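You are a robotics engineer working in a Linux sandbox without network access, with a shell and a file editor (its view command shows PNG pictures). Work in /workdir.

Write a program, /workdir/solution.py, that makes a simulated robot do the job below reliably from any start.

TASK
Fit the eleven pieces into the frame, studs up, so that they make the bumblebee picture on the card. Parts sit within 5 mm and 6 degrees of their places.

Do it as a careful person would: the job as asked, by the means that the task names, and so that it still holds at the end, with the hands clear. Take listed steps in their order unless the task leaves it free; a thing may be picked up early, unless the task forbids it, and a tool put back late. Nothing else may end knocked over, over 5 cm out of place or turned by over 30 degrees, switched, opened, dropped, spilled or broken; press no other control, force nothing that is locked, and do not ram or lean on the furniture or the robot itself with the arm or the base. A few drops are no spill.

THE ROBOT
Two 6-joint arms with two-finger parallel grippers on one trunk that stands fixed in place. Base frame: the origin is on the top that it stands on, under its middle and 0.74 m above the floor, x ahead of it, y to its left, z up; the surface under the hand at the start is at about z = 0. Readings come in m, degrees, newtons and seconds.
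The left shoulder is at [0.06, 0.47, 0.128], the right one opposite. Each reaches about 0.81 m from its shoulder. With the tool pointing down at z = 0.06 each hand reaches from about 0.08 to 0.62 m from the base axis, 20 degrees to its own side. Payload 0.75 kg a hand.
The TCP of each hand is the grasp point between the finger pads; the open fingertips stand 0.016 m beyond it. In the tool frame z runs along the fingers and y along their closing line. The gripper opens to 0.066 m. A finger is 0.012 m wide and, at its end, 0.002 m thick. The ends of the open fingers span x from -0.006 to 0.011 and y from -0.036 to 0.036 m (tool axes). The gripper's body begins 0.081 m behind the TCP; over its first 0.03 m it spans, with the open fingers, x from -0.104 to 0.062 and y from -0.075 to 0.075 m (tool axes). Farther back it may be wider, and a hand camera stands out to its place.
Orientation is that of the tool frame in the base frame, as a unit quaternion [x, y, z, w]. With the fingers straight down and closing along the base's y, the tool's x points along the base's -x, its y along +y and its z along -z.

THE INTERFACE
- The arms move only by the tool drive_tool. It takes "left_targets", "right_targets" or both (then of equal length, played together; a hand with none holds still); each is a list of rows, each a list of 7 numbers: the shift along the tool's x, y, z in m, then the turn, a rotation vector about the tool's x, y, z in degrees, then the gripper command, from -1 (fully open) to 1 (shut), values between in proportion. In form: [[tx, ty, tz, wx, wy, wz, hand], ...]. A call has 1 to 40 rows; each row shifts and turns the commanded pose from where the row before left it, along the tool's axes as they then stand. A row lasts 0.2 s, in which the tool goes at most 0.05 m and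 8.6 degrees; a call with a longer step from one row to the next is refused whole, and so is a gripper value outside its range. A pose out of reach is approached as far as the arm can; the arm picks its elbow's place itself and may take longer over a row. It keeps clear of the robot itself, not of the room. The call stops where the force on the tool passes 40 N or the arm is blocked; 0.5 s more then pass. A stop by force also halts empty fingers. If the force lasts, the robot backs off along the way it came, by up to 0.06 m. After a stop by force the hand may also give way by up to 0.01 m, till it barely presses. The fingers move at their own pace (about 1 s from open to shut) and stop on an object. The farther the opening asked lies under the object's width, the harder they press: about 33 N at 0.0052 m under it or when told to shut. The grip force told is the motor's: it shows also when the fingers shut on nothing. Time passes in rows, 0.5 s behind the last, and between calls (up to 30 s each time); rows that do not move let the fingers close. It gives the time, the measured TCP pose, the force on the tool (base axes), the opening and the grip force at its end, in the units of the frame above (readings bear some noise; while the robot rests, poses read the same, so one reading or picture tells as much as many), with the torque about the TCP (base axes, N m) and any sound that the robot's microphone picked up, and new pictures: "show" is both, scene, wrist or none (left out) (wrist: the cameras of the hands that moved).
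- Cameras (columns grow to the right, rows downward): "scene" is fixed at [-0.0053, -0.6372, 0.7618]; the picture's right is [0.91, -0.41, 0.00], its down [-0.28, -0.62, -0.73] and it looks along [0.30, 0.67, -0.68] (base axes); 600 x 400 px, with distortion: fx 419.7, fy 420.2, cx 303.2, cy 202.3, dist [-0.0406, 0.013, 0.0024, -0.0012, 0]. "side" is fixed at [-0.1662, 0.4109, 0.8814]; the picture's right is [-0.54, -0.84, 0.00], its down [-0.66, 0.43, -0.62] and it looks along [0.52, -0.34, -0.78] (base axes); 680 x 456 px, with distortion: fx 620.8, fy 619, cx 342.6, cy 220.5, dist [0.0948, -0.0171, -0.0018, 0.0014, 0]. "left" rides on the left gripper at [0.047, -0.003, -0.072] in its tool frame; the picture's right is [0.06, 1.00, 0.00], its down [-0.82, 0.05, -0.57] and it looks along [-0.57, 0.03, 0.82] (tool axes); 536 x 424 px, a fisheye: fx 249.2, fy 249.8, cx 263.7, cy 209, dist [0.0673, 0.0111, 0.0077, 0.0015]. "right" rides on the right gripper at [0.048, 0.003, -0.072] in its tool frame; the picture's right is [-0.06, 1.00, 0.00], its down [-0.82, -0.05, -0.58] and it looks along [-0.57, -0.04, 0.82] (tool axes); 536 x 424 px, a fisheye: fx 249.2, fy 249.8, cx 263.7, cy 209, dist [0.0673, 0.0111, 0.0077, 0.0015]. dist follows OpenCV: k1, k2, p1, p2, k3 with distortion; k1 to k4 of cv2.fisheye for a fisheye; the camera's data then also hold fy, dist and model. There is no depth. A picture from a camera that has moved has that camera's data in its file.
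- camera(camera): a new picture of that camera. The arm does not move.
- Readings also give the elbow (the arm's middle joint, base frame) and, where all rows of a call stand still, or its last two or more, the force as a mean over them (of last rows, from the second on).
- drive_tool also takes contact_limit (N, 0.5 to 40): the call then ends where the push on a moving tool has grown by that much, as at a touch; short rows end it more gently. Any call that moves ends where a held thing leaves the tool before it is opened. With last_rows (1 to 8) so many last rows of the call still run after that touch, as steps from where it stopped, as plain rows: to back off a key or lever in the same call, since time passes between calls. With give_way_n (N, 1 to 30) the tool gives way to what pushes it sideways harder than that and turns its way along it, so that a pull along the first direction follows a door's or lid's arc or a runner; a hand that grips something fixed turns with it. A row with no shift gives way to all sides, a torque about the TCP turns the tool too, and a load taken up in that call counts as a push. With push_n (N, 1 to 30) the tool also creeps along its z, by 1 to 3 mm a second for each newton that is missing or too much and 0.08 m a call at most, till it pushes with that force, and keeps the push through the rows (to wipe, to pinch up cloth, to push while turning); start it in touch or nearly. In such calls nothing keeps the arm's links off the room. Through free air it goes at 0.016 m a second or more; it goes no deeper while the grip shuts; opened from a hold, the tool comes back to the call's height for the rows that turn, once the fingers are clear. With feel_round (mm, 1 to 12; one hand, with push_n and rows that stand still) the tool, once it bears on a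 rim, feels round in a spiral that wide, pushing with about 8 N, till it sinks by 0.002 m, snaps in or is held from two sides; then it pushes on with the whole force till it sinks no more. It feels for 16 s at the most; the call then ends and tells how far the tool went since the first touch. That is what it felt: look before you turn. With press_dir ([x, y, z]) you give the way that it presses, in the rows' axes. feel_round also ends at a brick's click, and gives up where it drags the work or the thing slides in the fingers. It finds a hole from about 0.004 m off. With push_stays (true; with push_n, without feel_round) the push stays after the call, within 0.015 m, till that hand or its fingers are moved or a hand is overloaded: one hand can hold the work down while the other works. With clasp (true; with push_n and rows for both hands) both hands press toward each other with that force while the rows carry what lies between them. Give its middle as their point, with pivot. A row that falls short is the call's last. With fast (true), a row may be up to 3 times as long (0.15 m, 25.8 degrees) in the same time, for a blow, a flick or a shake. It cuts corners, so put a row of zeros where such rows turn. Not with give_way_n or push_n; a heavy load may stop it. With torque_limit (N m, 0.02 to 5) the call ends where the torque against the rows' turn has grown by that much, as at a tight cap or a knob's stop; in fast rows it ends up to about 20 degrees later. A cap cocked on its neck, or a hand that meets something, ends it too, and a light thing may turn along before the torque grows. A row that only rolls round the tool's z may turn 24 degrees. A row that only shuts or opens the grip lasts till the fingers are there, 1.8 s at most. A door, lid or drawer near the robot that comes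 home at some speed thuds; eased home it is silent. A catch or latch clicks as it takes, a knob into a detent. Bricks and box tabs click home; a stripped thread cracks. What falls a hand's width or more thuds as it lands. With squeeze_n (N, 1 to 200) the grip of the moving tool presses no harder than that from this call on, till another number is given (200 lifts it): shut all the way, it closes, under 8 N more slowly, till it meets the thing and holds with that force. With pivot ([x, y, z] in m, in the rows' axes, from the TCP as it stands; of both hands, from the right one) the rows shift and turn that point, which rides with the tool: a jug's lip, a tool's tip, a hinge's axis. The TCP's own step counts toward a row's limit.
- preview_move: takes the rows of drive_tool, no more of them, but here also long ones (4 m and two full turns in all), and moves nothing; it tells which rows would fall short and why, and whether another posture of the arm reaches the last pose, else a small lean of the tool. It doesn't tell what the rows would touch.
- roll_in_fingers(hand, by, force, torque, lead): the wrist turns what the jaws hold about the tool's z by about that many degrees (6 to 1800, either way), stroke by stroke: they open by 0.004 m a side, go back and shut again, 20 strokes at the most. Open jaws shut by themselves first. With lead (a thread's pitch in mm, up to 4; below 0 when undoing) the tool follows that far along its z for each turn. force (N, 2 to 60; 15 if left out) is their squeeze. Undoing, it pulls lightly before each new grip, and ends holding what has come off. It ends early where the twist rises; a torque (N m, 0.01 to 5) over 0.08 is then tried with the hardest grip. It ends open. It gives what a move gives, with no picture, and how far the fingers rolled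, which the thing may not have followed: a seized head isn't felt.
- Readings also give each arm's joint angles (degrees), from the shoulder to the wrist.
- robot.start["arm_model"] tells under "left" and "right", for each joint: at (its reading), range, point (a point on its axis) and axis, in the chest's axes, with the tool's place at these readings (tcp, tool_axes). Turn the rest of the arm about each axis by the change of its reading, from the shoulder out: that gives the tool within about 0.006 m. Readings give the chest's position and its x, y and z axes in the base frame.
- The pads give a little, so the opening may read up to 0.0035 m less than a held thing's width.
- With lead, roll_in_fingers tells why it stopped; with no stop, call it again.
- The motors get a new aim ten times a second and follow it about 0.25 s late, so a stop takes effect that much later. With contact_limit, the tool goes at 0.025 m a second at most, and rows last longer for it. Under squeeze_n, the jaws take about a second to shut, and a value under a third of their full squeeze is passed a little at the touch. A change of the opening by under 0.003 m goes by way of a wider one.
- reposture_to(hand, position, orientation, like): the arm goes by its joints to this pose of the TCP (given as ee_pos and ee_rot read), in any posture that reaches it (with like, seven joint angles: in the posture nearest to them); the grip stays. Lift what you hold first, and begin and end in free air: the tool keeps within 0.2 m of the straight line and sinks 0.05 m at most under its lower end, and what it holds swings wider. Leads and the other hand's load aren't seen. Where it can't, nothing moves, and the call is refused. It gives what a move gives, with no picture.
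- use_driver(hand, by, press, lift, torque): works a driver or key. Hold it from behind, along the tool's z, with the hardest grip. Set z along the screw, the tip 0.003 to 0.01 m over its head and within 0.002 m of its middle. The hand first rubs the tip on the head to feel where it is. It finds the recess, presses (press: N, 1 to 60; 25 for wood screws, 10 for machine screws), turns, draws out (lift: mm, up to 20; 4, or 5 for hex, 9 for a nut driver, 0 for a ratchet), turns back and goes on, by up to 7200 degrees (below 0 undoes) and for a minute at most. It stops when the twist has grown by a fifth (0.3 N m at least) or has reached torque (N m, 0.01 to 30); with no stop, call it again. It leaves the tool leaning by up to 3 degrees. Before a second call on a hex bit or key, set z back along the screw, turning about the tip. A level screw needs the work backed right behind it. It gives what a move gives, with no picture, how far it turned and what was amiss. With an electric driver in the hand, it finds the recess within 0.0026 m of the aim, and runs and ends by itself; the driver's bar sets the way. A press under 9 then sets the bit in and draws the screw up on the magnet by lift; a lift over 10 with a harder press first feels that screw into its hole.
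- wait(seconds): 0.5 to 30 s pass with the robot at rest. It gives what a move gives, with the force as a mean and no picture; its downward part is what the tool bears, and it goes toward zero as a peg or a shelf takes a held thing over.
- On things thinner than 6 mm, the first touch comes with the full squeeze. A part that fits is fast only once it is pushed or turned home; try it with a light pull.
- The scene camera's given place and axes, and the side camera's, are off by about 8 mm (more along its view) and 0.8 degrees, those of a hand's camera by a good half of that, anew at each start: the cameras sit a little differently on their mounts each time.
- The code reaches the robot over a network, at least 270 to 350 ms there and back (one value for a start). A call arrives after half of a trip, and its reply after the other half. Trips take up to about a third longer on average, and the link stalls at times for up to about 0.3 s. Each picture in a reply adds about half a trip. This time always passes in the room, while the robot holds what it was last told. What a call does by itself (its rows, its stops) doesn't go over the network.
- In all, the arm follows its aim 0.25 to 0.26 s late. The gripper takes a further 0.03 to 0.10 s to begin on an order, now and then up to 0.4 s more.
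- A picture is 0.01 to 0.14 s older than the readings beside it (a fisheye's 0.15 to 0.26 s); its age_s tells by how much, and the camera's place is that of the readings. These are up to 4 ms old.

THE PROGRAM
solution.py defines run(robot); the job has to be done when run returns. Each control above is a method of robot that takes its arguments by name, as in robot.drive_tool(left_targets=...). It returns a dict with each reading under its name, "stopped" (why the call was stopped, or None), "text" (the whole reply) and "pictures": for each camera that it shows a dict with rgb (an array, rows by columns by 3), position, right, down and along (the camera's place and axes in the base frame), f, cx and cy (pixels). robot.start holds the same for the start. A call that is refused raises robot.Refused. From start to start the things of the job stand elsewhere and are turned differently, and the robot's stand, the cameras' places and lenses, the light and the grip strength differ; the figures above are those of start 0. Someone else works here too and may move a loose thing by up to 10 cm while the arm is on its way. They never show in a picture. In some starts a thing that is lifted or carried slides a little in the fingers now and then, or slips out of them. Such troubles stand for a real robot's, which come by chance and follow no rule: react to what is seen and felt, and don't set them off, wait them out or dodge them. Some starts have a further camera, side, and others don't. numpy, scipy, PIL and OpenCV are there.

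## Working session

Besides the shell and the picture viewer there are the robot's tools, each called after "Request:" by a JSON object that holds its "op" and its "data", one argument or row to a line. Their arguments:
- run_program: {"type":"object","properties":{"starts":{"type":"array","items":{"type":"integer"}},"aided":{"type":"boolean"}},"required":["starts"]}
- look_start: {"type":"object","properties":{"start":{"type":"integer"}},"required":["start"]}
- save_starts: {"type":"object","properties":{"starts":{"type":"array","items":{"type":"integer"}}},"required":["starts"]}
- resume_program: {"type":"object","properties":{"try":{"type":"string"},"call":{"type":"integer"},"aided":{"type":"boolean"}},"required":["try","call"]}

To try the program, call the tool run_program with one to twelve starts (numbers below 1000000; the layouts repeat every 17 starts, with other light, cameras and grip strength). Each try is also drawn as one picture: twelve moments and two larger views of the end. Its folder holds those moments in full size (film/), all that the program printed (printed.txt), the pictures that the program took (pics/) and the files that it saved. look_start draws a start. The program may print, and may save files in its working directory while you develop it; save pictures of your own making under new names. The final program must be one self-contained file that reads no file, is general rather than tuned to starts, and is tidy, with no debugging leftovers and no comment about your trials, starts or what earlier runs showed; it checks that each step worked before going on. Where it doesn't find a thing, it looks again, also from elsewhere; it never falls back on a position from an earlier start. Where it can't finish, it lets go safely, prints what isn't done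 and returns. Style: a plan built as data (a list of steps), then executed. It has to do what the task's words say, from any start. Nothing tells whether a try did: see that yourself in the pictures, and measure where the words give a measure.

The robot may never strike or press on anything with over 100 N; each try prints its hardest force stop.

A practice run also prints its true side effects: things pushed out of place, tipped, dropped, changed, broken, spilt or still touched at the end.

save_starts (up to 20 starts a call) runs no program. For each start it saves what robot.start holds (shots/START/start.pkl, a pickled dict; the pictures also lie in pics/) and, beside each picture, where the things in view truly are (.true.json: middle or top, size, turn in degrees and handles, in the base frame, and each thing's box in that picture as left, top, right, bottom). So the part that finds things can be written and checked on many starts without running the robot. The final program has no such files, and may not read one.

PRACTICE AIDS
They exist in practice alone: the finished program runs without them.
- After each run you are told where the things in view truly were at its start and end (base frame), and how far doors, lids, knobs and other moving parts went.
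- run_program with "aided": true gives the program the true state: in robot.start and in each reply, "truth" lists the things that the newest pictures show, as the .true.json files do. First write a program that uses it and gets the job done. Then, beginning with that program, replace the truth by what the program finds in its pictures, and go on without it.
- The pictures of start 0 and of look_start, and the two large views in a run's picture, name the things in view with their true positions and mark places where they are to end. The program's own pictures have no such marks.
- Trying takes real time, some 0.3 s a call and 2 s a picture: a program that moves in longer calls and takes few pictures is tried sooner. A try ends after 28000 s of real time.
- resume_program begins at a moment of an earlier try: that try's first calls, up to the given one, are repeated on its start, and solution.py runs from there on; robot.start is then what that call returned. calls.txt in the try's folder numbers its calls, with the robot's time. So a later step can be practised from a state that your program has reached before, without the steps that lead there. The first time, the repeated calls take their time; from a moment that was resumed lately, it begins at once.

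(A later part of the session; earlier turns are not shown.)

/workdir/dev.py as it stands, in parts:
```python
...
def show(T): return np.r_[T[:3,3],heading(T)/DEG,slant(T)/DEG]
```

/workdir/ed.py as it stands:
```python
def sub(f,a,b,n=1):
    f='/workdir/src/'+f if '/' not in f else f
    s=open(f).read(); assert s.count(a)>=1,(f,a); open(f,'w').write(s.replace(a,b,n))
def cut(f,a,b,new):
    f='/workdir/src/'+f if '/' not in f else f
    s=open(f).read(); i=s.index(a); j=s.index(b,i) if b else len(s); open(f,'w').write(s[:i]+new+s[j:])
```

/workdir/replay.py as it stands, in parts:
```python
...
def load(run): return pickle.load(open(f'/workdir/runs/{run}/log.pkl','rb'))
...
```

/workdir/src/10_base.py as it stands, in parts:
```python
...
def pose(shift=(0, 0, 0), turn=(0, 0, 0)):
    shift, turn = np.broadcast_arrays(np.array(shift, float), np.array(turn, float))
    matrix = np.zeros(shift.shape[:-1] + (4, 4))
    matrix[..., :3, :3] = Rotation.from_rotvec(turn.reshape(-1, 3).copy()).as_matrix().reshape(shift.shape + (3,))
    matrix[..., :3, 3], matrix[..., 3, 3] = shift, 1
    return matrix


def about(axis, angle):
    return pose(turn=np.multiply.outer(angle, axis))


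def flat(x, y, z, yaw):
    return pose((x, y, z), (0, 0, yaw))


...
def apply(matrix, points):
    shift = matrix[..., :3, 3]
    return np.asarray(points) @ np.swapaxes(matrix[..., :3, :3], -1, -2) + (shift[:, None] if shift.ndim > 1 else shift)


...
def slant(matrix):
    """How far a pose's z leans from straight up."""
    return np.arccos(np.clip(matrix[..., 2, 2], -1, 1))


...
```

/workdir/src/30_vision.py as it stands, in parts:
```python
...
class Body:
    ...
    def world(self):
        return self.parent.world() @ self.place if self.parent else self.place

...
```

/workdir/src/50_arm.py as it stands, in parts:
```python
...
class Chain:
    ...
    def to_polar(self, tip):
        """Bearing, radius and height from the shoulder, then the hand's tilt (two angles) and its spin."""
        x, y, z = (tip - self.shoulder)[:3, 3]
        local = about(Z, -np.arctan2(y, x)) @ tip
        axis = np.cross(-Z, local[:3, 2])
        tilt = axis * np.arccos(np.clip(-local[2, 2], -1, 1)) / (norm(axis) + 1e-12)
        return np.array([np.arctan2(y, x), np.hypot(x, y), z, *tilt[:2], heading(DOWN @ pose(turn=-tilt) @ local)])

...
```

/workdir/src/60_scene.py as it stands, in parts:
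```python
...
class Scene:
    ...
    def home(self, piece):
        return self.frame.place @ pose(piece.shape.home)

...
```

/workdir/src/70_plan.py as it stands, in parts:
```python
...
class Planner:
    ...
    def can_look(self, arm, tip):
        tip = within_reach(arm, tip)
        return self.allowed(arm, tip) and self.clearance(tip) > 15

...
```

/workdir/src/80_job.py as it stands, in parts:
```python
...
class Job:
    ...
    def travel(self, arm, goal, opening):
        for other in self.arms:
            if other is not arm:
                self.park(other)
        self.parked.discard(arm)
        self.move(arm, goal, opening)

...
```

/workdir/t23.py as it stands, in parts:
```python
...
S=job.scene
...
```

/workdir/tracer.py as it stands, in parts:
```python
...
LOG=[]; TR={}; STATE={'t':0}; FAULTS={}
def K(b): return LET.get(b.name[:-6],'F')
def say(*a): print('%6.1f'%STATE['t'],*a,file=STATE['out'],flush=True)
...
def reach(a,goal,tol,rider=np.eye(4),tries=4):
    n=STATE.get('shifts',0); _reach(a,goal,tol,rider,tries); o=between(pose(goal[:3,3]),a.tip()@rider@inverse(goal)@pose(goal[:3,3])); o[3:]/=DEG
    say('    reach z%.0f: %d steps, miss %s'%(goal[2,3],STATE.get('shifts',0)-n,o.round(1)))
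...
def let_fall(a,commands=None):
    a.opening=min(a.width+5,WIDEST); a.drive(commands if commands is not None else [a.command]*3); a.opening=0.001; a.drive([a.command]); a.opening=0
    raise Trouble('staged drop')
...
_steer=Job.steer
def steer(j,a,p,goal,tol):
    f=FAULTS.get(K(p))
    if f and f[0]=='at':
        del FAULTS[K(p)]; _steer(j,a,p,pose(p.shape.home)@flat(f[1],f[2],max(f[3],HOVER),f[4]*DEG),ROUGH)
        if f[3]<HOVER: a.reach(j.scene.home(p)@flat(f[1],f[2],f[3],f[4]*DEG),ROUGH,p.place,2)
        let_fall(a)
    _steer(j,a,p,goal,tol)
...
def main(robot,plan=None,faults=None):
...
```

```bash
cd /workdir && cat src/80_job.py
```

```text
# ---------------------------------------------------------------- doing the job

# Fingertips for looking over the table (x, y toward the arm's own side, z) and the hand's tilt in degrees.
SURVEY_VIEWS = [(170, 300, 270, -12), (290, 280, 270, 2), (410, 320, 240, 14), (300, 90, 220, 12)]
FURTHER_VIEWS = [(520, 330, 170, 20), (430, 110, 170, 22), (170, 90, 200, 0), (110, 250, 170, -15), (330, 480, 220, 0)]
CLOSE_VIEWS = [(0, 5), (115, 18), (-115, 18), (0, 25)]      # the hand's spin and tilt over a spot, in degrees
PARKED = (260, 450, 200, 0)
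# Tolerances of a move: sideways, height, tilt and yaw.
ROUGH = np.array([2.0, 2.0, 1.5 * DEG, 1.5 * DEG])
GRIPPING = np.array([1.2, 0.8, 1.2 * DEG, 1.2 * DEG])
FITTING = np.array([0.7, 1.2, 0.8 * DEG, 0.5 * DEG])
# How far a piece may lie from its home (shift, turn) while later ones can still push it there, and in the end.
MEANWHILE, FINALLY = (5.5, 5 * DEG), (4.3, 5 * DEG)
# Heights of a piece's underside over the frame's floor: above the other pieces, and between them but above the rim.
HOVER, SLIDE = BODY + STUD + 4, 12.5
OFF_THE_RIM = 1.2
ATTEMPTS, PATIENCE = 12, 30     # steps for one piece, and failed steps in all


def view_pose(arm, x, y, z, tilt_deg):
    return pose((x, np.copysign(y, arm.shoulder[1, 3]), z), (0, -tilt_deg * DEG, 0)) @ DOWN


def succeeds(action, *arguments):
    try:
        action(*arguments)
    except Trouble as trouble:
        print(f"Trouble: {trouble}.")
        return False
    return True


class Job:
    def __init__(self, robot):
        self.arms = [Arm(robot, side) for side in ("right", "left")]
        self.scene = Scene()
        self.planner = Planner(self.scene, self.arms)
        self.parked = set()
        self.attempts = {}      # left for each piece whose turn has come
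        self.patience = PATIENCE
        self.shunned = {piece: [] for piece in self.scene.pieces.values()}

    # ---- moving and looking

    def rise(self, arm):
        """Up to travelling height, the first bit with care."""
        if self.planner.headroom(arm, arm.tip()) < -25:
            arm.reach(within_reach(arm, lifted(arm.tip(), 20)), ROUGH, tries=1)
        height = -self.planner.headroom(arm, arm.tip())
        if height > 8:
            arm.follow(within_reach(arm, raised(arm.tip(), height))[None])

    def move(self, arm, goal, opening):
        self.rise(arm)
        arm.opening = opening
        arm.follow(self.planner.route(arm, within_reach(arm, goal)))

    def park(self, arm):
        if arm not in self.parked:
            self.move(arm, view_pose(arm, *PARKED), WIDEST)
            self.parked.add(arm)

    def travel(self, arm, goal, opening):
        for other in self.arms:
            if other is not arm:
                self.park(other)
        self.parked.discard(arm)
        self.move(arm, goal, opening)

    def look(self, arm, *wanted):
        seen = self.scene.observe(arm, wanted)
        for body in wanted:
            if body not in seen:
                raise Trouble(f"the {body.name} does not show")

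    def close_views(self, spot):
        """Arms and poses that look at a spot from several sides."""
        for spin, tilt in CLOSE_VIEWS:
            options = []
            for arm in self.arms:
                bearing = arm.to_polar(pose(spot))[0]
                tip = flat(*spot[:2], 25, bearing + spin * DEG) @ about(Y, -tilt * DEG) @ pose(100 * Z) @ DOWN
                detour = norm((within_reach(arm, tip) - tip)[:3, 3])
                if detour < 150 and self.planner.can_look(arm, tip):
                    options.append((detour + 40 * (arm in self.parked), arm, tip))
            if options:
                yield min(options, key=lambda option: option[0])[1:]

    def locate(self, body):
        """Looks for a body where it was last, then from farther off, and closer wherever it may have been glimpsed."""
        views = [(arm, view_pose(arm, *view)) for arm in self.arms for view in SURVEY_VIEWS + FURTHER_VIEWS]
        views, spots = [view for view in views if self.planner.can_look(*view)], []
        if body.place is not None:
            spots = [apply(body.world(), body.shape.middle)]
            views = [*self.close_views(spots[0]), *sorted(views, key=lambda view: norm(view[1][:2, 3] - spots[0][:2]))]
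        while views:
            arm, tip = views.pop(0)
            self.travel(arm, tip, WIDEST)
            if body in self.scene.observe(arm, [body]):
                return True
            glimpse = self.scene.glimpses.pop(body, None)
            if glimpse is not None and len(spots) < 4 and all(norm((glimpse - spot)[:2]) > 30 for spot in spots):
                spots.append(glimpse)
                views[:0] = self.close_views(glimpse)
        return False

    def look_again(self, arm, piece, planned):
        """Makes sure that the piece still lies about where a plan has it."""
        self.look(arm, piece)
        if norm(between(planned, piece.world())[:3]) > 15 or turned(planned, piece.world()) > 12 * DEG:
            raise Trouble(f"the {piece.name} is not where it was seen before")

    # ---- handling one piece

    def pick(self, piece, grip):
        arm, planned = grip.arm, piece.world()
        self.travel(arm, raised(planned @ grip.grasp, LOOKOUT), grip.opening)
        for height, tolerances, tries in ((15, ROUGH, 2), (0, GRIPPING, 4)):
            self.look_again(arm, piece, planned)
            tip = piece.world() @ grip.grasp
            if self.planner.finger_gap(piece, tip, grip.opening) < -0.5:
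                raise Trouble(f"the fingers have no room beside the {piece.name}")
            arm.reach(lifted(tip, height), tolerances, tries=tries)
        arm.grip(0)
        if not grip.width - 6 < arm.width < grip.width + 3:
            raise Trouble(f"the fingers missed the {piece.name}")
        piece.attach(arm.hand, HELD)
        self.rise(arm)
        self.look(arm, piece)

    def check_hold(self, piece, grip):
        """Looks at the held piece and the frame. Neither may have moved far."""
        frame, before = self.scene.frame, self.scene.frame.place
        self.look(grip.arm, piece, frame)
        if norm((frame.place - before)[:2, 3]) > 15:
            raise Trouble("the frame has moved")
        if turned(grip.grasp, inverse(piece.place)) > 15 * DEG:
            raise Trouble(f"the {piece.name} has turned in the fingers")

    def steer(self, piece, grip, goal, tolerances):
        """Brings the held piece to a pose in the frame's axes, checking by eye."""
        frame = self.scene.frame
        for _ in range(3):
            grip.arm.reach(frame.place @ goal, tolerances, piece.place)
            self.check_hold(piece, grip)
            if np.all(np.abs(between(frame.place @ goal, piece.world())) < 1.4 * np.repeat(tolerances, [2, 1, 2, 1])):
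                return

    def insert(self, piece, grip):
        """Sinks the piece beside its neighbours, slides it up to them and lowers it as far as the fingers allow."""
        arm, scene, frame, shape = grip.arm, self.scene, self.scene.frame, piece.shape
        at_rim = np.sign(shape.home[:2]) * (np.abs(shape.home[:2]) + shape.half > INNER - 2)
        aim = pose(shape.home - np.r_[OFF_THE_RIM * at_rim, 0])
        for _ in range(3):
            above = raised(frame.place @ aim @ inverse(piece.place), LOOKOUT)
            self.travel(arm, above, 0)
            self.look(arm, piece, frame)
            if norm((frame.place @ aim @ inverse(piece.place) - above)[:2, 3]) < 20:
                break
        for _ in range(4):
            entry, room = self.planner.entry(piece, frame.place @ aim)
            entry = inverse(frame.place) @ entry
            self.steer(piece, grip, raised(entry, HOVER), FITTING * [np.clip(room / 2.5, 0.5, 1.5), 1, 1, 1])
            arm.reach(frame.place @ raised(entry, SLIDE), ROUGH * [1, 0.7, 1, 1], piece.place, 2)
            if room < 2 or scene.footprint(piece)[1] > BODY - 1:
                self.check_hold(piece, grip)
                if scene.footprint(piece)[1] > BODY - 1:
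                    continue
            self.steer(piece, grip, raised(aim, SLIDE), FITTING)
            if scene.footprint(piece)[0] > -0.3:
                continue
            tip = frame.place @ aim @ inverse(piece.place)
            level = min(max(self.planner.release_height(piece, tip[None], grip.width)[0], 1), SLIDE)
            if level < SLIDE - 3:
                arm.reach(frame.place @ raised(aim, level), ROUGH, piece.place, 2)
            if scene.footprint(piece)[1] < level + 4:
                return self.release(arm, piece, scene.home(piece)[2, 3])
        raise Trouble(f"the {piece.name} does not go in")

    def set_down(self, piece, arm, rest=None):
        if rest is None:
            cost, rest = self.planner.nearest_rest(arm, piece, inverse(piece.place), arm.width)
            if not np.isfinite(cost):
                raise Trouble(f"there is no room to set the {piece.name} down")
        self.travel(arm, raised(rest @ inverse(piece.place), LOOKOUT), 0)
        self.scene.observe(arm)
        if self.planner.room_to_lie(piece, rest) < 3:
            raise Trouble(f"something is in the way of the {piece.name}")
        for height in (10, 1):
            arm.reach(raised(rest, height), ROUGH, piece.place, 2)
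        self.release(arm, piece, piece.shape.foot(rest))

    def release(self, arm, piece, foot):
        """Opens the fingers and lifts them clear. The piece is taken to lie below where it hung, at the height of foot."""
        if piece.parent is arm.hand:
            place = piece.world()
            piece.parent, piece.place, piece.doubt = None, flat(*place[:2, 3], foot, heading(place)), LYING
        self.scene.unsure.add(piece)
        if arm.opening == 0:
            arm.grip(arm.width + 2 * TIGHT_ROOM + 1)
        self.rise(arm)

    def give_up(self, piece, grip):
        """Frees the hand: a piece that it still holds is set down in a clear spot."""
        arm = grip.arm
        if arm.holds():
            succeeds(arm.grip, 0)
        for _ in range(3):
            if piece.parent is arm.hand and arm.holds():
                succeeds(self.set_down, piece, arm)
        self.release(arm, piece, BOARD_TOP)

    def carry(self, piece, grip):
        """Takes the piece one stage on: home, or to a rest where it can be gripped better."""
        try:
            self.pick(piece, grip)
            if grip.rest is None:
                self.insert(piece, grip)
            else:
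                self.set_down(piece, grip.arm, grip.rest)
        except Trouble:
            self.shunned[piece].append(grip.grasp)
            self.give_up(piece, grip)
            raise
        self.scene.observe(grip.arm, [piece])

    def nudge(self, piece):
        arm, start, stroke = self.planner.choose_nudge(piece)
        planned = piece.world()
        self.travel(arm, raised(start, LOOKOUT), WIDEST)
        self.look_again(arm, piece, planned)
        start = pose((piece.world() - planned)[:3, 3]) @ start
        self.scene.unsure.add(piece)
        arm.grip(NEARLY_SHUT)
        for tip in (raised(start, 15), start, pose(stroke) @ start, pose(0.7 * stroke) @ start):
            arm.reach(tip, GRIPPING, tries=2)
        self.rise(arm)

    def advance(self, piece, limits):
        """Looks for the piece if need be, and does the next thing that brings it nearer to its home."""
        for body in (piece, self.scene.frame):
            if body in self.scene.unsure and not self.locate(body):
                self.attempts[piece] //= 4
                raise Trouble(f"the {body.name} is nowhere to be seen")
        if self.seated(piece, limits):
            return
        leaning, shunned = slant(piece.world()), self.shunned[piece]
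        grip = self.planner.choose_grip(piece, shunned) if leaning < STEEP else None
        if grip is None and leaning > ASKEW:
            grip = self.planner.choose_righting(piece, shunned)
        if grip:
            self.carry(piece, grip)
        else:
            self.nudge(piece)

    def seated(self, piece, limits):
        if piece in self.scene.unsure or piece.parent is not self.scene.frame:
            return False
        return norm((piece.place[:3, 3] - piece.shape.home)[:2]) < limits[0] and abs(heading(piece.place)) < limits[1]

    def settle(self, limits):
        """Works on the pieces whose turn has come, the topmost first, till all are seated or given up."""
        scene = self.scene
        while self.patience and (wrong := [piece for piece, left in self.attempts.items()
                                           if left and not self.seated(piece, limits)]):
            piece = max(wrong, key=lambda piece: np.inf if piece in scene.unsure else piece.world()[2, 3])
            self.attempts[piece] -= 1
            if not succeeds(self.advance, piece, limits):
                self.patience -= 1
                scene.unsure |= {piece, scene.frame}

    # ---- the steps of the plan

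    def wake(self):
        for arm in self.arms:
            succeeds(arm.take_command)

    def survey(self):
        """Looks over the table with both hands, finds how their cameras sit, and maps what lies there."""
        shots = []
        for arm in self.arms:
            pictures = []
            for views in (SURVEY_VIEWS, FURTHER_VIEWS[2:]):
                for view in views:
                    self.travel(arm, view_pose(arm, *view), WIDEST)
                    pictures.append(arm.photograph())
                mount, quality = fit_mount(pictures, arm.camera.place)
                if quality > 0.7:
                    break
            else:
                raise Trouble(f"the {arm.side} camera does not show its fingers")
            arm.camera.place = mount
            shots += [(arm, picture) for picture in pictures]
        self.scene.survey(self.arms, shots)

    def find_missing(self):
        for body in self.scene.bodies:
            if body.place is None:
                self.locate(body)
        if self.scene.frame.place is None:
            raise Trouble("there is no frame to fill")

    def fit_in(self, letter):
        self.attempts[self.scene.pieces[letter]] = ATTEMPTS
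        self.settle(MEANWHILE)

    def inspect(self):
        """Looks at every piece once more and puts right what is not in its place."""
        self.scene.unsure |= set(self.attempts)
        self.attempts = dict.fromkeys(self.attempts, ATTEMPTS // 3)
        self.settle(FINALLY)

    def clear_away(self):
        for arm in self.arms:
            if not succeeds(self.park, arm):
                succeeds(self.park, arm)

    def report(self):
        wrong = [piece.name for piece in self.scene.pieces.values() if not self.seated(piece, FINALLY)]
        print(f"Not done: not seen in place: {', '.join(wrong)}." if wrong else "All eleven pieces lie in their places.")


# In this order every piece can be slid up to its neighbours from a free side.
PLAN = [(Job.wake,), (Job.survey,), (Job.find_missing,), *((Job.fit_in, letter) for letter in "NPOBMTGLSCH"),
        (Job.inspect,)]


def run(robot):
    job = Job(robot)
    for step, *arguments in PLAN:
        if not any(succeeds(step, job, *arguments) for _ in range(2)):
            break
    job.clear_away()
    job.report()
```

```bash
cd /workdir && cat tracer.py wrap.py build.py dev.py replay.py digest.py
```

```text
"""development wrapper: runs src with logging and optional staged drops"""
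from dev import *
import dev, traceback, os
LOG=[]; TR={}; STATE={'t':0}; FAULTS={}
def K(b): return LET.get(b.name[:-6],'F')
def say(*a): print('%6.1f'%STATE['t'],*a,file=STATE['out'],flush=True)
_call=Arm.call
def call(a,control,**k):
    r=_call(a,control,**k); STATE['t']=r.get('time',STATE['t']); STATE['reply']=r
    if r.get('sound'): say('    sound',r['sound'])
    return r
Arm.call=call
_photo=Arm.photograph
def photograph(a):
    p=_photo(a); r=STATE['reply']; STATE['picture']=p; p.counts={}
    p.truth=truth_places(r.get('truth') or []); TR.update(p.truth); STATE['n']=STATE.get('n',0)+1
    S=STATE['job'].scene
    LOG.append(dict(tag='pic',n=STATE['n'],side=a.side,pic=p.data,read=p.read,width=a.width,truth=p.truth,raw=r.get('truth'),error=a.error,cov=a.covariance,last=a.last_seen,mount=a.camera.place,card=S.card.place,board=S.board.place,unsure=[K(b) for b in S.unsure],
        bodies={K(b):(b.place,b.doubt,'hand' if b.parent is a.hand else 'F' if b.parent is S.frame else None) for b in S.bodies}))
    return p
Arm.photograph=photograph
_fit=dev.fit
def fit_(picture,camera,bodies,*a):
    c=_fit(picture,camera,bodies,*a)
    if camera.parent: picture.counts=dict(zip(bodies,c))
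    return c
dev.fit=fit_
_obs=Scene.observe
def observe(S,a,wanted=()):
    t=time.time(); e0=a.tip(); LOG_n=len(LOG); seen=_obs(S,a,wanted); p=STATE['picture']; LOG[LOG_n]['wanted']=[K(b) for b in wanted]
    txt=' '.join('%s%s%d/%d'%(K(b),'' if b in seen else '!',c[1],c[0]) for b,c in p.counts.items() if c[0]>0)
    extra=''
    for b in wanted:
        if b is not S.frame and b in seen and S.frame.place is not None:
            off=between(S.home(b),b.world()); off[3:]/=DEG
            if norm(off[:2])<40:
                extra+=' off %s'%off.round(1)
                if K(b) in p.truth and 'F' in TR: o=between(TR['F']@pose(b.shape.home),p.truth[K(b)]); extra+=' true %s'%np.r_[o[:3],o[5]/DEG].round(1)
            if b.parent is a.hand and 'grasp' in STATE: o=between(STATE['grasp'],inverse(b.place)); o[3:]/=DEG; extra+=' held %s'%o.round(1)
        elif b not in seen: extra+=' MISSING %s'%K(b)+(' true %s'%show(p.truth[K(b)]).round(0) if K(b) in p.truth else '')
    say('  look#%d'%STATE['n'],a.side[0],txt,'hand moved %s'%(a.tip()-e0)[:3,3].round(1),extra,'%.1fs'%(time.time()-t))
    try:
        os.makedirs('ov',exist_ok=True); cv2.imwrite('ov/%03d.jpg'%STATE['n'],overlay(p,a.camera,[b for b in S.known() if b in p.counts or b in wanted],1.2,text='#%d '%STATE['n']+txt))
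    except Exception as e: say('overlay',e)
    return seen
Scene.observe=observe
_shift=Arm.shift_joints
def shift(a,change,**k):
    b,c0=a.read,a.command; d=_shift(a,change,**k); STATE['shifts']=STATE.get('shifts',0)+1
    LOG.append(dict(tag='shift',side=a.side,before=b,c0=c0,change=change,after=a.read,c1=a.command,force=STATE['reply'][a.side+'_contact_force'],width=a.width)); return d
Arm.shift_joints=shift
_reach=Arm.reach
def reach(a,goal,tol,rider=np.eye(4),tries=4):
    n=STATE.get('shifts',0); _reach(a,goal,tol,rider,tries); o=between(pose(goal[:3,3]),a.tip()@rider@inverse(goal)@pose(goal[:3,3])); o[3:]/=DEG
    say('    reach z%.0f: %d steps, miss %s'%(goal[2,3],STATE.get('shifts',0)-n,o.round(1)))
Arm.reach=reach
_choose=Planner.choose_grip
def choose(P,piece,shunned):
    G=_choose(P,piece,shunned)
    if G is None: say('NOGRIP',K(piece),show(piece.world()).round(0)); return G
    g=STATE['grasp']=G.grasp; STATE['piece']=piece; tip=(piece.world()@g)[None]
    say('PLAN',K(piece),G.arm.side,'w%d'%G.width,'at',g[:2,3],'tilt %.0f lean %.0f'%(np.arcsin(g[2,0])/DEG,np.arcsin(g[2,1])/DEG),'cost %.1f'%P.strain(G.arm,tip)[0],'open %d card %.0f from'%(G.opening,P.clearance(tip)[0]),show(piece.world()).round(0),'home' if G.rest is None else show(G.rest))
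    return G
Planner.choose_grip=choose
_cn=Planner.choose_nudge
def cn(P,piece):
    arm,start,stroke=_cn(P,piece); say('NUDGE',K(piece),arm.side,'start in piece',(inverse(piece.world())@start)[:3,3].round(1),'slant %.0f'%show(start)[4],'stroke',stroke.round(1)); return arm,start,stroke
Planner.choose_nudge=cn
_entry=Planner.entry
def entry(P,piece,home):
    e,room=_entry(P,piece,home); say('    entry',between(home,e)[:2].round(1),'room %.1f'%room); return e,room
Planner.entry=entry
_grip=Arm.grip
def grip(a,o): _grip(a,o); say('    grip %.0f -> %.1f'%(o,a.width),STATE['reply'].get(a.side+'_gripper_force'))
Arm.grip=grip
def tinit(s,m): Exception.__init__(s,m); say('TROUBLE',m)
Trouble.__init__=tinit
_J=Job.__init__
def jinit(j,robot): _J(j,robot); STATE['job']=j
Job.__init__=jinit
_insp=Job.inspect
def inspect(j): say('INSPECT'); _insp(j)
# ---- staged drops: FAULTS[letter] = ('route', share) | ('at', dx, dy, z, yaw)
def let_fall(a,commands=None):
    a.opening=min(a.width+5,WIDEST); a.drive(commands if commands is not None else [a.command]*3); a.opening=0.001; a.drive([a.command]); a.opening=0
    raise Trouble('staged drop')
_follow=Arm.follow
def follow(a,tips):
    p=STATE.get('piece'); f=p and p.parent is a.hand and len(tips)>3 and FAULTS.get(K(p))
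    if f and f[0]=='route':
        del FAULTS[K(p)]; C=[g-a.friction.lag(g,0) for g in a.solve(tips)-a.error]; n=max(1,min(len(C)-2,int(f[1]*len(C))))
        a.drive(C[:n]); let_fall(a,C[n:n+3])
    _follow(a,tips)
Arm.follow=follow
_steer=Job.steer
def steer(j,a,p,goal,tol):
    f=FAULTS.get(K(p))
    if f and f[0]=='at':
        del FAULTS[K(p)]; _steer(j,a,p,pose(p.shape.home)@flat(f[1],f[2],max(f[3],HOVER),f[4]*DEG),ROUGH)
        if f[3]<HOVER: a.reach(j.scene.home(p)@flat(f[1],f[2],f[3],f[4]*DEG),ROUGH,p.place,2)
        let_fall(a)
    _steer(j,a,p,goal,tol)
Job.steer=steer
def main(robot,plan=None,faults=None):
    STATE['out']=open('trace.txt','w'); LOG.append(dict(tag='start',start=robot.start))
    if plan is not None: PLAN[:]=plan
    PLAN[:]=[(inspect,) if s[0] is _insp else s for s in PLAN]
    if faults: FAULTS.update(faults(int(os.getcwd().split('start')[-1]))); say('FAULTS',FAULTS)
    try: dev.run(robot)
    except Exception: traceback.print_exc(file=sys.stdout)
    finally:
        pickle.dump(LOG,open('log.pkl','wb')); j=STATE['job']; S=j.scene
        print('t=%.0f'%STATE['t'],'pics',STATE.get('n'))
        say('END',*['%s%s'%(k,np.r_[between(pose(p.shape.home),p.place)[:3],heading(p.place)/DEG].round(1)) for k,p in S.pieces.items() if p.parent is S.frame])
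import sys; sys.path.insert(0,'/workdir')
import tracer, numpy as np
def faults(start):
    r=np.random.default_rng(start); F={}
    a,b,c,d=r.permutation(list('POBMTGLSC'))[:4]
    F[a]=('route',round(r.uniform(.3,.95),2))
    F[b]=('at',*r.uniform(-25,25,2).round(),60,round(r.uniform(-8,8)))
    F[c]=('at',*r.uniform(-7,7,2).round(),22,round(r.uniform(-3,3)))
    if start%2: F['H']=('at',-round(r.uniform(2,7)),round(r.uniform(0,6)),12.5,0)
    return F
def run(robot):
    tracer.main(robot,faults=faults)
import glob,sys
s='\n\n\n'.join(open(f).read().strip('\n') for f in sorted(glob.glob('/workdir/src/*.py')))+'\n'
open(sys.argv[1] if len(sys.argv)>1 else '/workdir/solution.py','w').write(s); print(s.count('\n'),'lines')
import glob, glob as _g, pickle, sys, time
for _f in sorted(_g.glob('/workdir/src/*.py')): exec(compile(open(_f).read(),_f,'exec'))
from mont import mont
np.set_printoptions(precision=2,suppress=True,linewidth=200)
def overlay(pic,camera,bodies,scale=1.5,crop=None,text=None):
    I=cv2.resize(pic.data['rgb'][...,::-1],None,fx=scale,fy=scale,interpolation=cv2.INTER_CUBIC).copy()
    e=find_edges(pic,camera,bodies,0) if bodies else None
    if e is not None:
        M=[inverse(camera.world())@b.world() for b in bodies]
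        P=np.array([apply(M[o],l) for o,l in zip(e['owner'],e['local'])]); u=pic.project(P)
        d=np.abs(((e['pixels']-u)*e['normals']).sum(1))
        for p,w,dd in zip(u,e['weights'],d): cv2.circle(I,tuple(np.rint(((p+.5)*scale-.5)*8).astype(int)),8,(0,255,0) if w>0 and dd<1 else (255,0,255),-1,cv2.LINE_AA,3)
    if crop: I=I[int(crop[1]*scale):int(crop[3]*scale),int(crop[0]*scale):int(crop[2]*scale)].copy()
    if text: cv2.putText(I,text,(5,I.shape[0]-8),0,.55,(0,255,255),1,cv2.LINE_AA)
    return I
LET={v:k for k,v in NAMES.items()}
SHAPES={k:PieceShape(k) for k in NAMES}; SHAPES['F']=FrameShape(); SHAPES['board']=BoardShape(); SHAPES['card']=CardShape()
def truth_places(truth):
    out={}
    for t in truth:
        n=t['name'].replace(' mosaic piece','')
        k=LET.get(n) or {'mosaic frame':'F','grey project board':'board','picture card':'card'}.get(n)
        if k:
            c=np.array(t['centre'])*1e3
            out[k]=flat(c[0],c[1],t['foot_top_z'][0]*1e3 if k not in('board','card') else 0,t['yaw']*DEG)
            if k=='card': out[k]=out[k]@pose((0,-98,0))
    return out
def show(T): return np.r_[T[:3,3],heading(T)/DEG,slant(T)/DEG]
from dev import *
import os
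def KK(b): return LET.get(b.name[:-6],'F')
def load(run): return pickle.load(open(f'/workdir/runs/{run}/log.pkl','rb'))
def restore(log,n):
    """scene, arm and picture as they were just before look n"""
    e=[e for e in log if e['tag']=='pic' and e['n']==n][0]
    class R: start=log[0]['start']
    a=Arm(R,e['side']); a.read=e['read']; a.error=e['error']; a.covariance=e['cov']; a.last_seen=e['last']; a.camera.place=e['mount']; a.width=e['width']; a.hand.place=a.tip()
    S=Scene(); S.card.place=e['card']; S.board.place=e['board']
    for b in S.bodies:
        b.place,b.doubt,par=e['bodies'][KK(b)]; b.parent={'hand':a.hand,'F':S.frame,None:None}[par]
    S.unsure={b for b in S.bodies if KK(b) in e.get('unsure','')}
    def photo():
        p=S.picture=Picture(e['pic'],e['read'],e['width']); p.truth=e['truth']; return p
    a.photograph=photo
    return S,a,e
def relook(log,n,wanted=None):
    S,a,e=restore(log,n); W=[b for b in S.bodies if KK(b) in (wanted or e.get('wanted',[]))]
    seen=S.observe(a,W); return S,a,S.picture,seen
if __name__=='__main__':
    log=load(sys.argv[1]); ims=[]
    for n in map(int,sys.argv[3:]):
        S,a,p,seen=relook(log,n); ims.append(overlay(p,a.camera,S.known(),float(sys.argv[2]),text=str(n)+' '+''.join(map(KK,seen))))
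    mont(ims,min(len(ims),max(1,int(3/float(sys.argv[2])))),'view/a.png')
"""one line per carried piece"""
import re,sys,glob,numpy as np
np.set_printoptions(precision=1,suppress=True,linewidth=200)
V=lambda s: np.array(s.split(),float)
for f in sorted(glob.glob('runs/%s*/trace.txt'%sys.argv[1])):
    print(f[5:-10]); blocks=re.split(r'\n(?= *[\d.]+ PLAN)','\n'+open(f).read())[1:]
    for b in blocks:
        h=re.match(r' *([\d.]+) PLAN (\w) (\w)\w* w(\d+) at \[(.*?)\] tilt (\S+) lean (\S+) cost (\S+).*\] (home|\[.*)',b)
        t=[float(x) for x in re.findall(r'^ *([\d.]+) ',b,re.M)]
        held=np.array([V(x) for x in re.findall(r'held \[(.*?)\]',b)]).reshape(-1,6)
        offs=[(V(m[0]),m[1]) for m in re.findall(r' off \[(.*?)\](.*)',b)]
        hh=[o for o,r in offs if 'held' in r]; ss=[o for o,r in offs if 'held' not in r]
        tr=re.findall('TROUBLE (.*)',b); slide=np.abs(held-held[0]).max(0) if len(held) else np.zeros(6)
        jump=(ss[0]-hh[-1])[[0,1,5]] if hh and ss else np.zeros(3)
        odd=tr or slide.max()>2.5 or np.abs(jump).max()>2 or t[-1]-t[0]>85 or h[9]!='home'
        if odd or len(sys.argv)>2:
            print('  %4.0f %s %s w%s t%s l%s c%s %s %3.0fs looks %d slide %s last z%s jump %s end %s %s'%(t[0],h[2],h[3],h[4],h[6],h[7],h[8],'' if h[9]=='home' else 'REST',t[-1]-t[0],b.count('look#'),slide[[0,2,4]],hh[-1][2] if hh else '',jump,ss[0][[0,1,2,5]] if ss else '','; '.join(x[:60] for x in dict.fromkeys(tr))))
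```

```bash
cd /workdir && cat ed.py t23.py t26.py t28.py && ls runs && python - <<'E'
import pickle
from dev import *
log=pickle.load(open('runs/011_start32/log.pkl','rb'))
for e in log:
    if e['tag']=='pic' and e.get('raw'):
        r=e['raw']
print(r)
E
```

```text
def sub(f,a,b,n=1):
    f='/workdir/src/'+f if '/' not in f else f
    s=open(f).read(); assert s.count(a)>=1,(f,a); open(f,'w').write(s.replace(a,b,n))
def cut(f,a,b,new):
    f='/workdir/src/'+f if '/' not in f else f
    s=open(f).read(); i=s.index(a); j=s.index(b,i) if b else len(s); open(f,'w').write(s[:i]+new+s[j:])
# offline: survey + planner on a logged run, relooks, nudge planning
from replay import *
log=load(sys.argv[1])
class R: start=log[0]['start']
job=Job(R); shots=[]; t=time.time()
for a in job.arms:
    P=[Picture(e['pic'],e['read'],e['width']) for e in log if e['tag']=='pic' and e['side']==a.side][:4]
    a.camera.place,q=fit_mount(P,a.camera.place); shots+=[(a,p) for p in P]
print('mount',time.time()-t)
job.scene.survey(job.arms,shots); print('survey',time.time()-t)
T={}
for e in log[::-1]:
    if e['tag']=='pic' and e['n']<=8: T.update(e['truth'])
S=job.scene
for b in S.bodies: print(KK(b),show(b.place)-show(T[KK(b)]) if b.place is not None else None,end='; ')
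for k in 'NH':
    G=job.planner.choose_grip(S.pieces[k],[]); print('\n',k,G.arm.side,G.width,G.opening,G.rest,time.time()-t)
for n in map(int,sys.argv[2:]):
    t=time.time(); S,a,p,seen=relook(log,n); print(n,''.join(map(KK,seen)),time.time()-t)
    P=Planner(S,job.arms)
    for b in seen:
        if b.parent is S.frame and norm(b.place[:2,3]-b.shape.home[:2])>3:
            t=time.time(); print(KK(b),P.choose_grip(b,[]) is None); arm,start,stroke=P.choose_nudge(b); print(arm.side,show(inverse(b.world())@start),stroke,time.time()-t)
from replay import *
D=pickle.load(open('tumbled.pkl','rb'))
ims=[]
for x in sys.argv[1:]:
    r,a_,b_,k=x.split(':'); run='011_start'+r
    for n in range(int(a_),int(b_)+1):
        t=time.time(); S,a,e=restore(D[run],n); b=S.pieces[k]; S.unsure.add(b); seen=S.observe(a,[b]); p=S.picture
        tr=[r for r in e['raw'] if r['name'].startswith(b.name[:-6]+' mos')]; tr=(np.array(tr[0]['centre'])*1e3,tr[0].get('tilt',0)) if tr else None
        g=S.glimpses.get(b)
        print(r,n,k,'FOUND %s tilt %.0f'%((apply(b.world(),b.shape.middle)-(tr[0] if tr else 0)).round(0),slant(b.world())/DEG) if b in seen else 'glimpse %s'%(None if g is None else (g-(tr[0] if tr else 0)).round(0)),'true',tr and tr[1],'unsure',''.join(map(KK,S.unsure)),'%.1fs'%(time.time()-t))
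from replay import *
D=pickle.load(open('tumbled.pkl','rb'))
def arms_of(log,e):
    class R: start=log[0]['start']
    return [Arm(R,s) for s in ('right','left')]
def desc(P,b,G):
    tip=b.world()@G.grasp; end=G.rest@G.grasp
    return '%s w%.0f open %.0f at %s hand slant %.0f lean %.0f z %.0f | rest %s hand slant %.0f lean %.0f z %.0f joints %s'%(G.arm.side,G.width,G.opening,G.grasp[:3,3].round(0),180-slant(tip)/DEG,np.arcsin(tip[2,1])/DEG,tip[2,3],show(G.rest).round(0),180-slant(end)/DEG,np.arcsin(end[2,1])/DEG,end[2,3],(G.arm.solve(end)/DEG).round(0))
if __name__=='__main__':
  for x in sys.argv[1:]:
    r,n,k=x.split(':'); log=D['011_start'+r]; S,a,e=restore(log,int(n)); b=S.pieces[k]; S.unsure.add(b); seen=S.observe(a,[b])
    P=Planner(S,arms_of(log,e)); t=time.time(); G=P.choose_righting(b,[]); print(x,b in seen,show(b.world()).round(0),'%.1fs'%(time.time()-t)); print('    ',G and desc(P,b,G))
002_start1
003_start0
004_start0
005_start1
005_start6
006_start6
007_start16
007_start2
008_start10
008_start13
008_start14
008_start5
008_start8
008_start9
009_start0
009_start2
009_start8
010_start1
010_start10
010_start13
010_start16
010_start3
010_start4
010_start5
010_start6
011_start17
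011_start19
011_start24
011_start25
011_start26
011_start28
011_start29
011_start31
011_start32
[{'name': 'mosaic frame', 'centre': [0.376, 0.022, 0.018], 'size': [0.225, 0.177, 0.017], 'yaw': 94.0, 'tilt': 0, 'foot_top_z': [0.009, 0.026]}, {'name': 'hooked mosaic piece', 'centre': [0.346, -0.052, 0.026], 'size': [0.047, 0.071, 0.018], 'yaw': 95.0, 'tilt': 0, 'foot_top_z': [0.017, 0.035]}, {'name': 'chunky mosaic piece', 'centre': [0.344, -0.028, 0.026], 'size': [0.047, 0.071, 0.018], 'yaw': 93.0, 'tilt': 0, 'foot_top_z': [0.017, 0.035]}, {'name': 'square mosaic piece', 'centre': [0.271, 0.0, 0.033], 'size': [0.047, 0.047, 0.018], 'yaw': -58.0, 'tilt': 90, 'foot_top_z': [0.009, 0.056]}, {'name': 'large corner mosaic piece', 'centre': [0.339, 0.078, 0.026], 'size': [0.071, 0.071, 0.018], 'yaw': 95.0, 'tilt': 0, 'foot_top_z': [0.017, 0.035]}, {'name': 'long stepped mosaic piece', 'centre': [0.353, 0.044, 0.026], 'size': [0.095, 0.047, 0.018], 'yaw': 95.0, 'tilt': 0, 'foot_top_z': [0.017, 0.035]}, {'name': 'pronged mosaic piece', 'centre': [0.385, 0.094, 0.026], 'size': [0.047, 0.071, 0.018], 'yaw': 94.0, 'tilt': 0, 'foot_top_z': [0.017, 0.035]}, {'name': 'straight mosaic piece', 'centre': [0.393, -0.026, 0.026], 'size': [0.095, 0.023, 0.018], 'yaw': 93.0, 'tilt': 180, 'foot_top_z': [0.017, 0.035]}, {'name': 'short stepped mosaic piece', 'centre': [0.401, 0.036, 0.026], 'size': [0.071, 0.047, 0.018], 'yaw': 94.0, 'tilt': 0, 'foot_top_z': [0.017, 0.035]}, {'name': 'small corner mosaic piece', 'centre': [0.429, -0.046, 0.026], 'size': [0.047, 0.047, 0.018], 'yaw': 93.0, 'tilt': 0, 'foot_top_z': [0.017, 0.035]}, {'name': 'branched mosaic piece', 'centre': [0.427, 0.002, 0.026], 'size': [0.095, 0.047, 0.018], 'yaw': 94.0, 'tilt': 0, 'foot_top_z': [0.017, 0.035]}, {'name': 'notched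 mosaic piece', 'centre': [0.421, 0.086, 0.026], 'size': [0.071, 0.047, 0.018], 'yaw': 94.0, 'tilt': 0, 'foot_top_z': [0.017, 0.035]}, {'name': 'red t-shirt', 'centre': [0.315, 0.699, 0.024], 'corners': [[0.211, 0.72, 0.011], [0.247, 0.604, 0.002], [0.437, 0.692, 0.027], [0.406, 0.79, 0.012]], 'top_z': 0.068, 'own_corners': [[0.345, 0.706, 0.001], [0.323, 0.718, 0.001], [0.266, 0.675, 0.001], [0.331, 0.779, 0.007]], 'lies_open': 0.23, 'neck': [0.316, 0.638, 0.01]}, {'name': 'teal t-shirt', 'centre': [0.072, 0.708, 0.028], 'corners': [[-0.038, 0.695, 0.012], [0.024, 0.607, 0.001], [0.187, 0.726, 0.023], [0.097, 0.803, 0.007]], 'top_z': 0.072, 'own_corners': [[0.037, 0.746, 0.002], [0.097, 0.733, 0.002], [0.114, 0.773, 0.011], [0.006, 0.686, 0.001]], 'lies_open': 0.2, 'neck': [0.098, 0.652, 0.015]}]
```

```bash
cd /workdir && export OMP_NUM_THREADS=1 OPENBLAS_NUM_THREADS=1 && python - <<'E'
from ed import *
T='/workdir/tracer.py'
sub(T,"""    if r.get('sound'): say('    sound',r['sound'])
""","""    if r.get('sound'): say('    sound',r['sound'])
    if STATE['t']>CAP or time.time()-T0>REAL: say('CAP'); raise KeyboardInterrupt
""")
sub(T,"LOG=[]; TR={};","CAP=2200; REAL=4500; T0=time.time(); LOG=[]; TR={};")
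sub(T,"""        elif b not in seen: extra+=' MISSING %s'%K(b)+(' true %s'%show(p.truth[K(b)]).round(0) if K(b) in p.truth else '')
""","""        tr=[r for r in STATE['reply'].get('truth') or [] if r['name'].startswith(b.name[:-6]+' mos')]
        tr=(np.array(tr[0]['centre'])*1e3,tr[0].get('tilt',0)) if tr else None
        if b not in seen: extra+=' MISSING %s'%K(b)+(' true %s tilt %d'%tr if tr else '')+(' glimpse %s'%S.glimpses[b].round(0) if b in S.glimpses else '')
        elif b.parent is not a.hand and b is not S.frame and (slant(b.world())>ASKEW or tr and tr[1]>8):
            extra+=' FALLEN %s at %s slant %.0f'%(K(b),apply(b.world(),b.shape.middle).round(0),slant(b.world())/DEG)+(' true %s tilt %d'%tr if tr else '')
""")
sub(T,"_cn=Planner.choose_nudge","""_cr=Planner.choose_righting
def cr(P,piece,shunned):
    t=time.time(); G=_cr(P,piece,shunned)
    if G is None: say('NORIGHTING',K(piece),show(piece.world()).round(0)); return G
    STATE['grasp']=G.grasp; STATE['piece']=piece; tip=piece.world()@G.grasp; end=G.rest@G.grasp
    say('RIGHT',K(piece),G.arm.side,'w%.0f open %.0f at %s hand slant %.0f lean %.0f z %.0f from %s | rest %s hand slant %.0f lean %.0f z %.0f'%(G.width,G.opening,G.grasp[:3,3].round(0),180-slant(tip)/DEG,np.arcsin(tip[2,1])/DEG,tip[2,3],show(piece.world()).round(0),show(G.rest).round(0),180-slant(end)/DEG,np.arcsin(end[2,1])/DEG,end[2,3]),'%.1fs'%(time.time()-t))
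    return G
Planner.choose_righting=cr
_cn=Planner.choose_nudge""")
cut(T,"def steer(j,a,p,goal,tol):","Job.steer=steer","""def steer(j,p,g,goal,tol):
    f=FAULTS.get(K(p)); a=g.arm
    if f and f[0]=='at':
        del FAULTS[K(p)]; _steer(j,p,g,pose(p.shape.home)@flat(f[1],f[2],max(f[3],HOVER),f[4]*DEG),ROUGH)
        if f[3]<HOVER: a.reach(j.scene.home(p)@flat(f[1],f[2],f[3],f[4]*DEG),ROUGH,p.place,2)
        let_fall(a)
    _steer(j,p,g,goal,tol)
_insert=Job.insert
def insert(j,p,g):
    f=FAULTS.get(K(p)); a=g.arm
    if f and f[0]=='tumble':
        # ('tumble', share of the way home, tilt, spin, height)
        del FAULTS[K(p)]; goal=j.scene.home(p)@g.grasp; spot=(a.tip()*(1-f[1])+goal*f[1])[:3,3]
        bearing=a.to_polar(pose(spot))[0]
        for tilt in range(f[2],0,-10):
            tip=flat(spot[0],spot[1],f[4],bearing)@about(Y,-tilt*DEG)@DOWN@about(Z,f[3]*DEG)
            if j.planner.can_look(a,tip): j.travel(a,tip,0); say('TUMBLE',K(p),tilt,show(p.world()).round(0)); let_fall(a)
    _insert(j,p,g)
Job.insert=insert
""")
sub(T,"    except Exception: traceback","    except BaseException: traceback")
E
cat > wrap.py <<'E'
import sys; sys.path.insert(0,'/workdir')
import tracer, numpy as np
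def faults(start):
    r=np.random.default_rng(start); F={}
    if start<40: return F
    a,b,c,d=r.permutation(list('NPOBMTGLSCH'))[:4]
    for k in (a,b,c): F[k]=('tumble',round(r.uniform(.1,1),2),int(r.uniform(50,85)),int(r.choice([0,90,-90])),int(r.uniform(90,130)))
    return F
def run(robot):
    tracer.main(robot,faults=faults)
E
cp wrap.py solution.py; grep -n "supported" src/*.py; python t23.py 011_start24 30 60 90; python t23.py 011_start26 30 60 90
```

```text
mount 1.083812952041626
survey 13.268292665481567
F [-0.08  0.27  0.   -0.1   0.  ]; H [-2.4  -3.14  0.25  0.67  0.  ]; C [ 1.12  3.09 -3.02 -0.77  0.  ]; S [ 0.98 -0.02  0.   -0.18  0.  ]; L [ 0.62  0.5  -2.74  0.14  0.  ]; G [-0.84  2.17  0.   -0.26  0.  ]; P [ 0.22 -0.04 -3.01  0.03  0.  ]; T [ 1.52  0.64 -0.35  0.37  0.  ]; O [1.49 0.89 0.   0.01 0.  ]; M [ 0.3  -0.89 -2.75 -0.37  0.  ]; B [-0.2  -1.34  0.   -0.01  0.  ]; N [-0.34 -0.62  0.   -0.11  0.  ]; 
 N left 23.0 41.0 None 13.6511869430542

 H left 23.0 41.0 None 14.093500137329102
30 FPON 0.2751736640930176
60 FTOB 0.2847750186920166
90 FSLGPTOBN 0.39835643768310547
mount 0.9969179630279541
survey 12.823225259780884
F [-1.3   0.1   0.    0.16  0.  ]; H [-2.8   0.56 -0.35  0.93  0.  ]; C [-0.69 -1.23  0.    0.72  0.  ]; S [-1.34  0.15  0.    0.24 -0.  ]; L [ 0.1  -0.2  -2.85  0.35  0.  ]; G [ 1.55 -1.15  2.67  0.51  0.  ]; P [-2.37  0.21  0.    0.1   0.  ]; T [ 0.5  -0.25 -3.34  0.37  0.  ]; O [ 0.09  0.12  0.   -0.37  0.  ]; M [-2.27  0.69 -0.57  1.5  -0.  ]; B [ 0.11  0.38 -0.12  0.33  0.  ]; N [-2.45 -0.64  0.    0.2  -0.  ]; 
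 N left 23.0 41.0 None 13.180208683013916

 H left 23.0 41.0 None 13.5903959274292
30 FCPOBN 0.2973911762237549
60 FCGPTON 0.3355684280395508
90 FCSGTOB 0.3360457420349121
```

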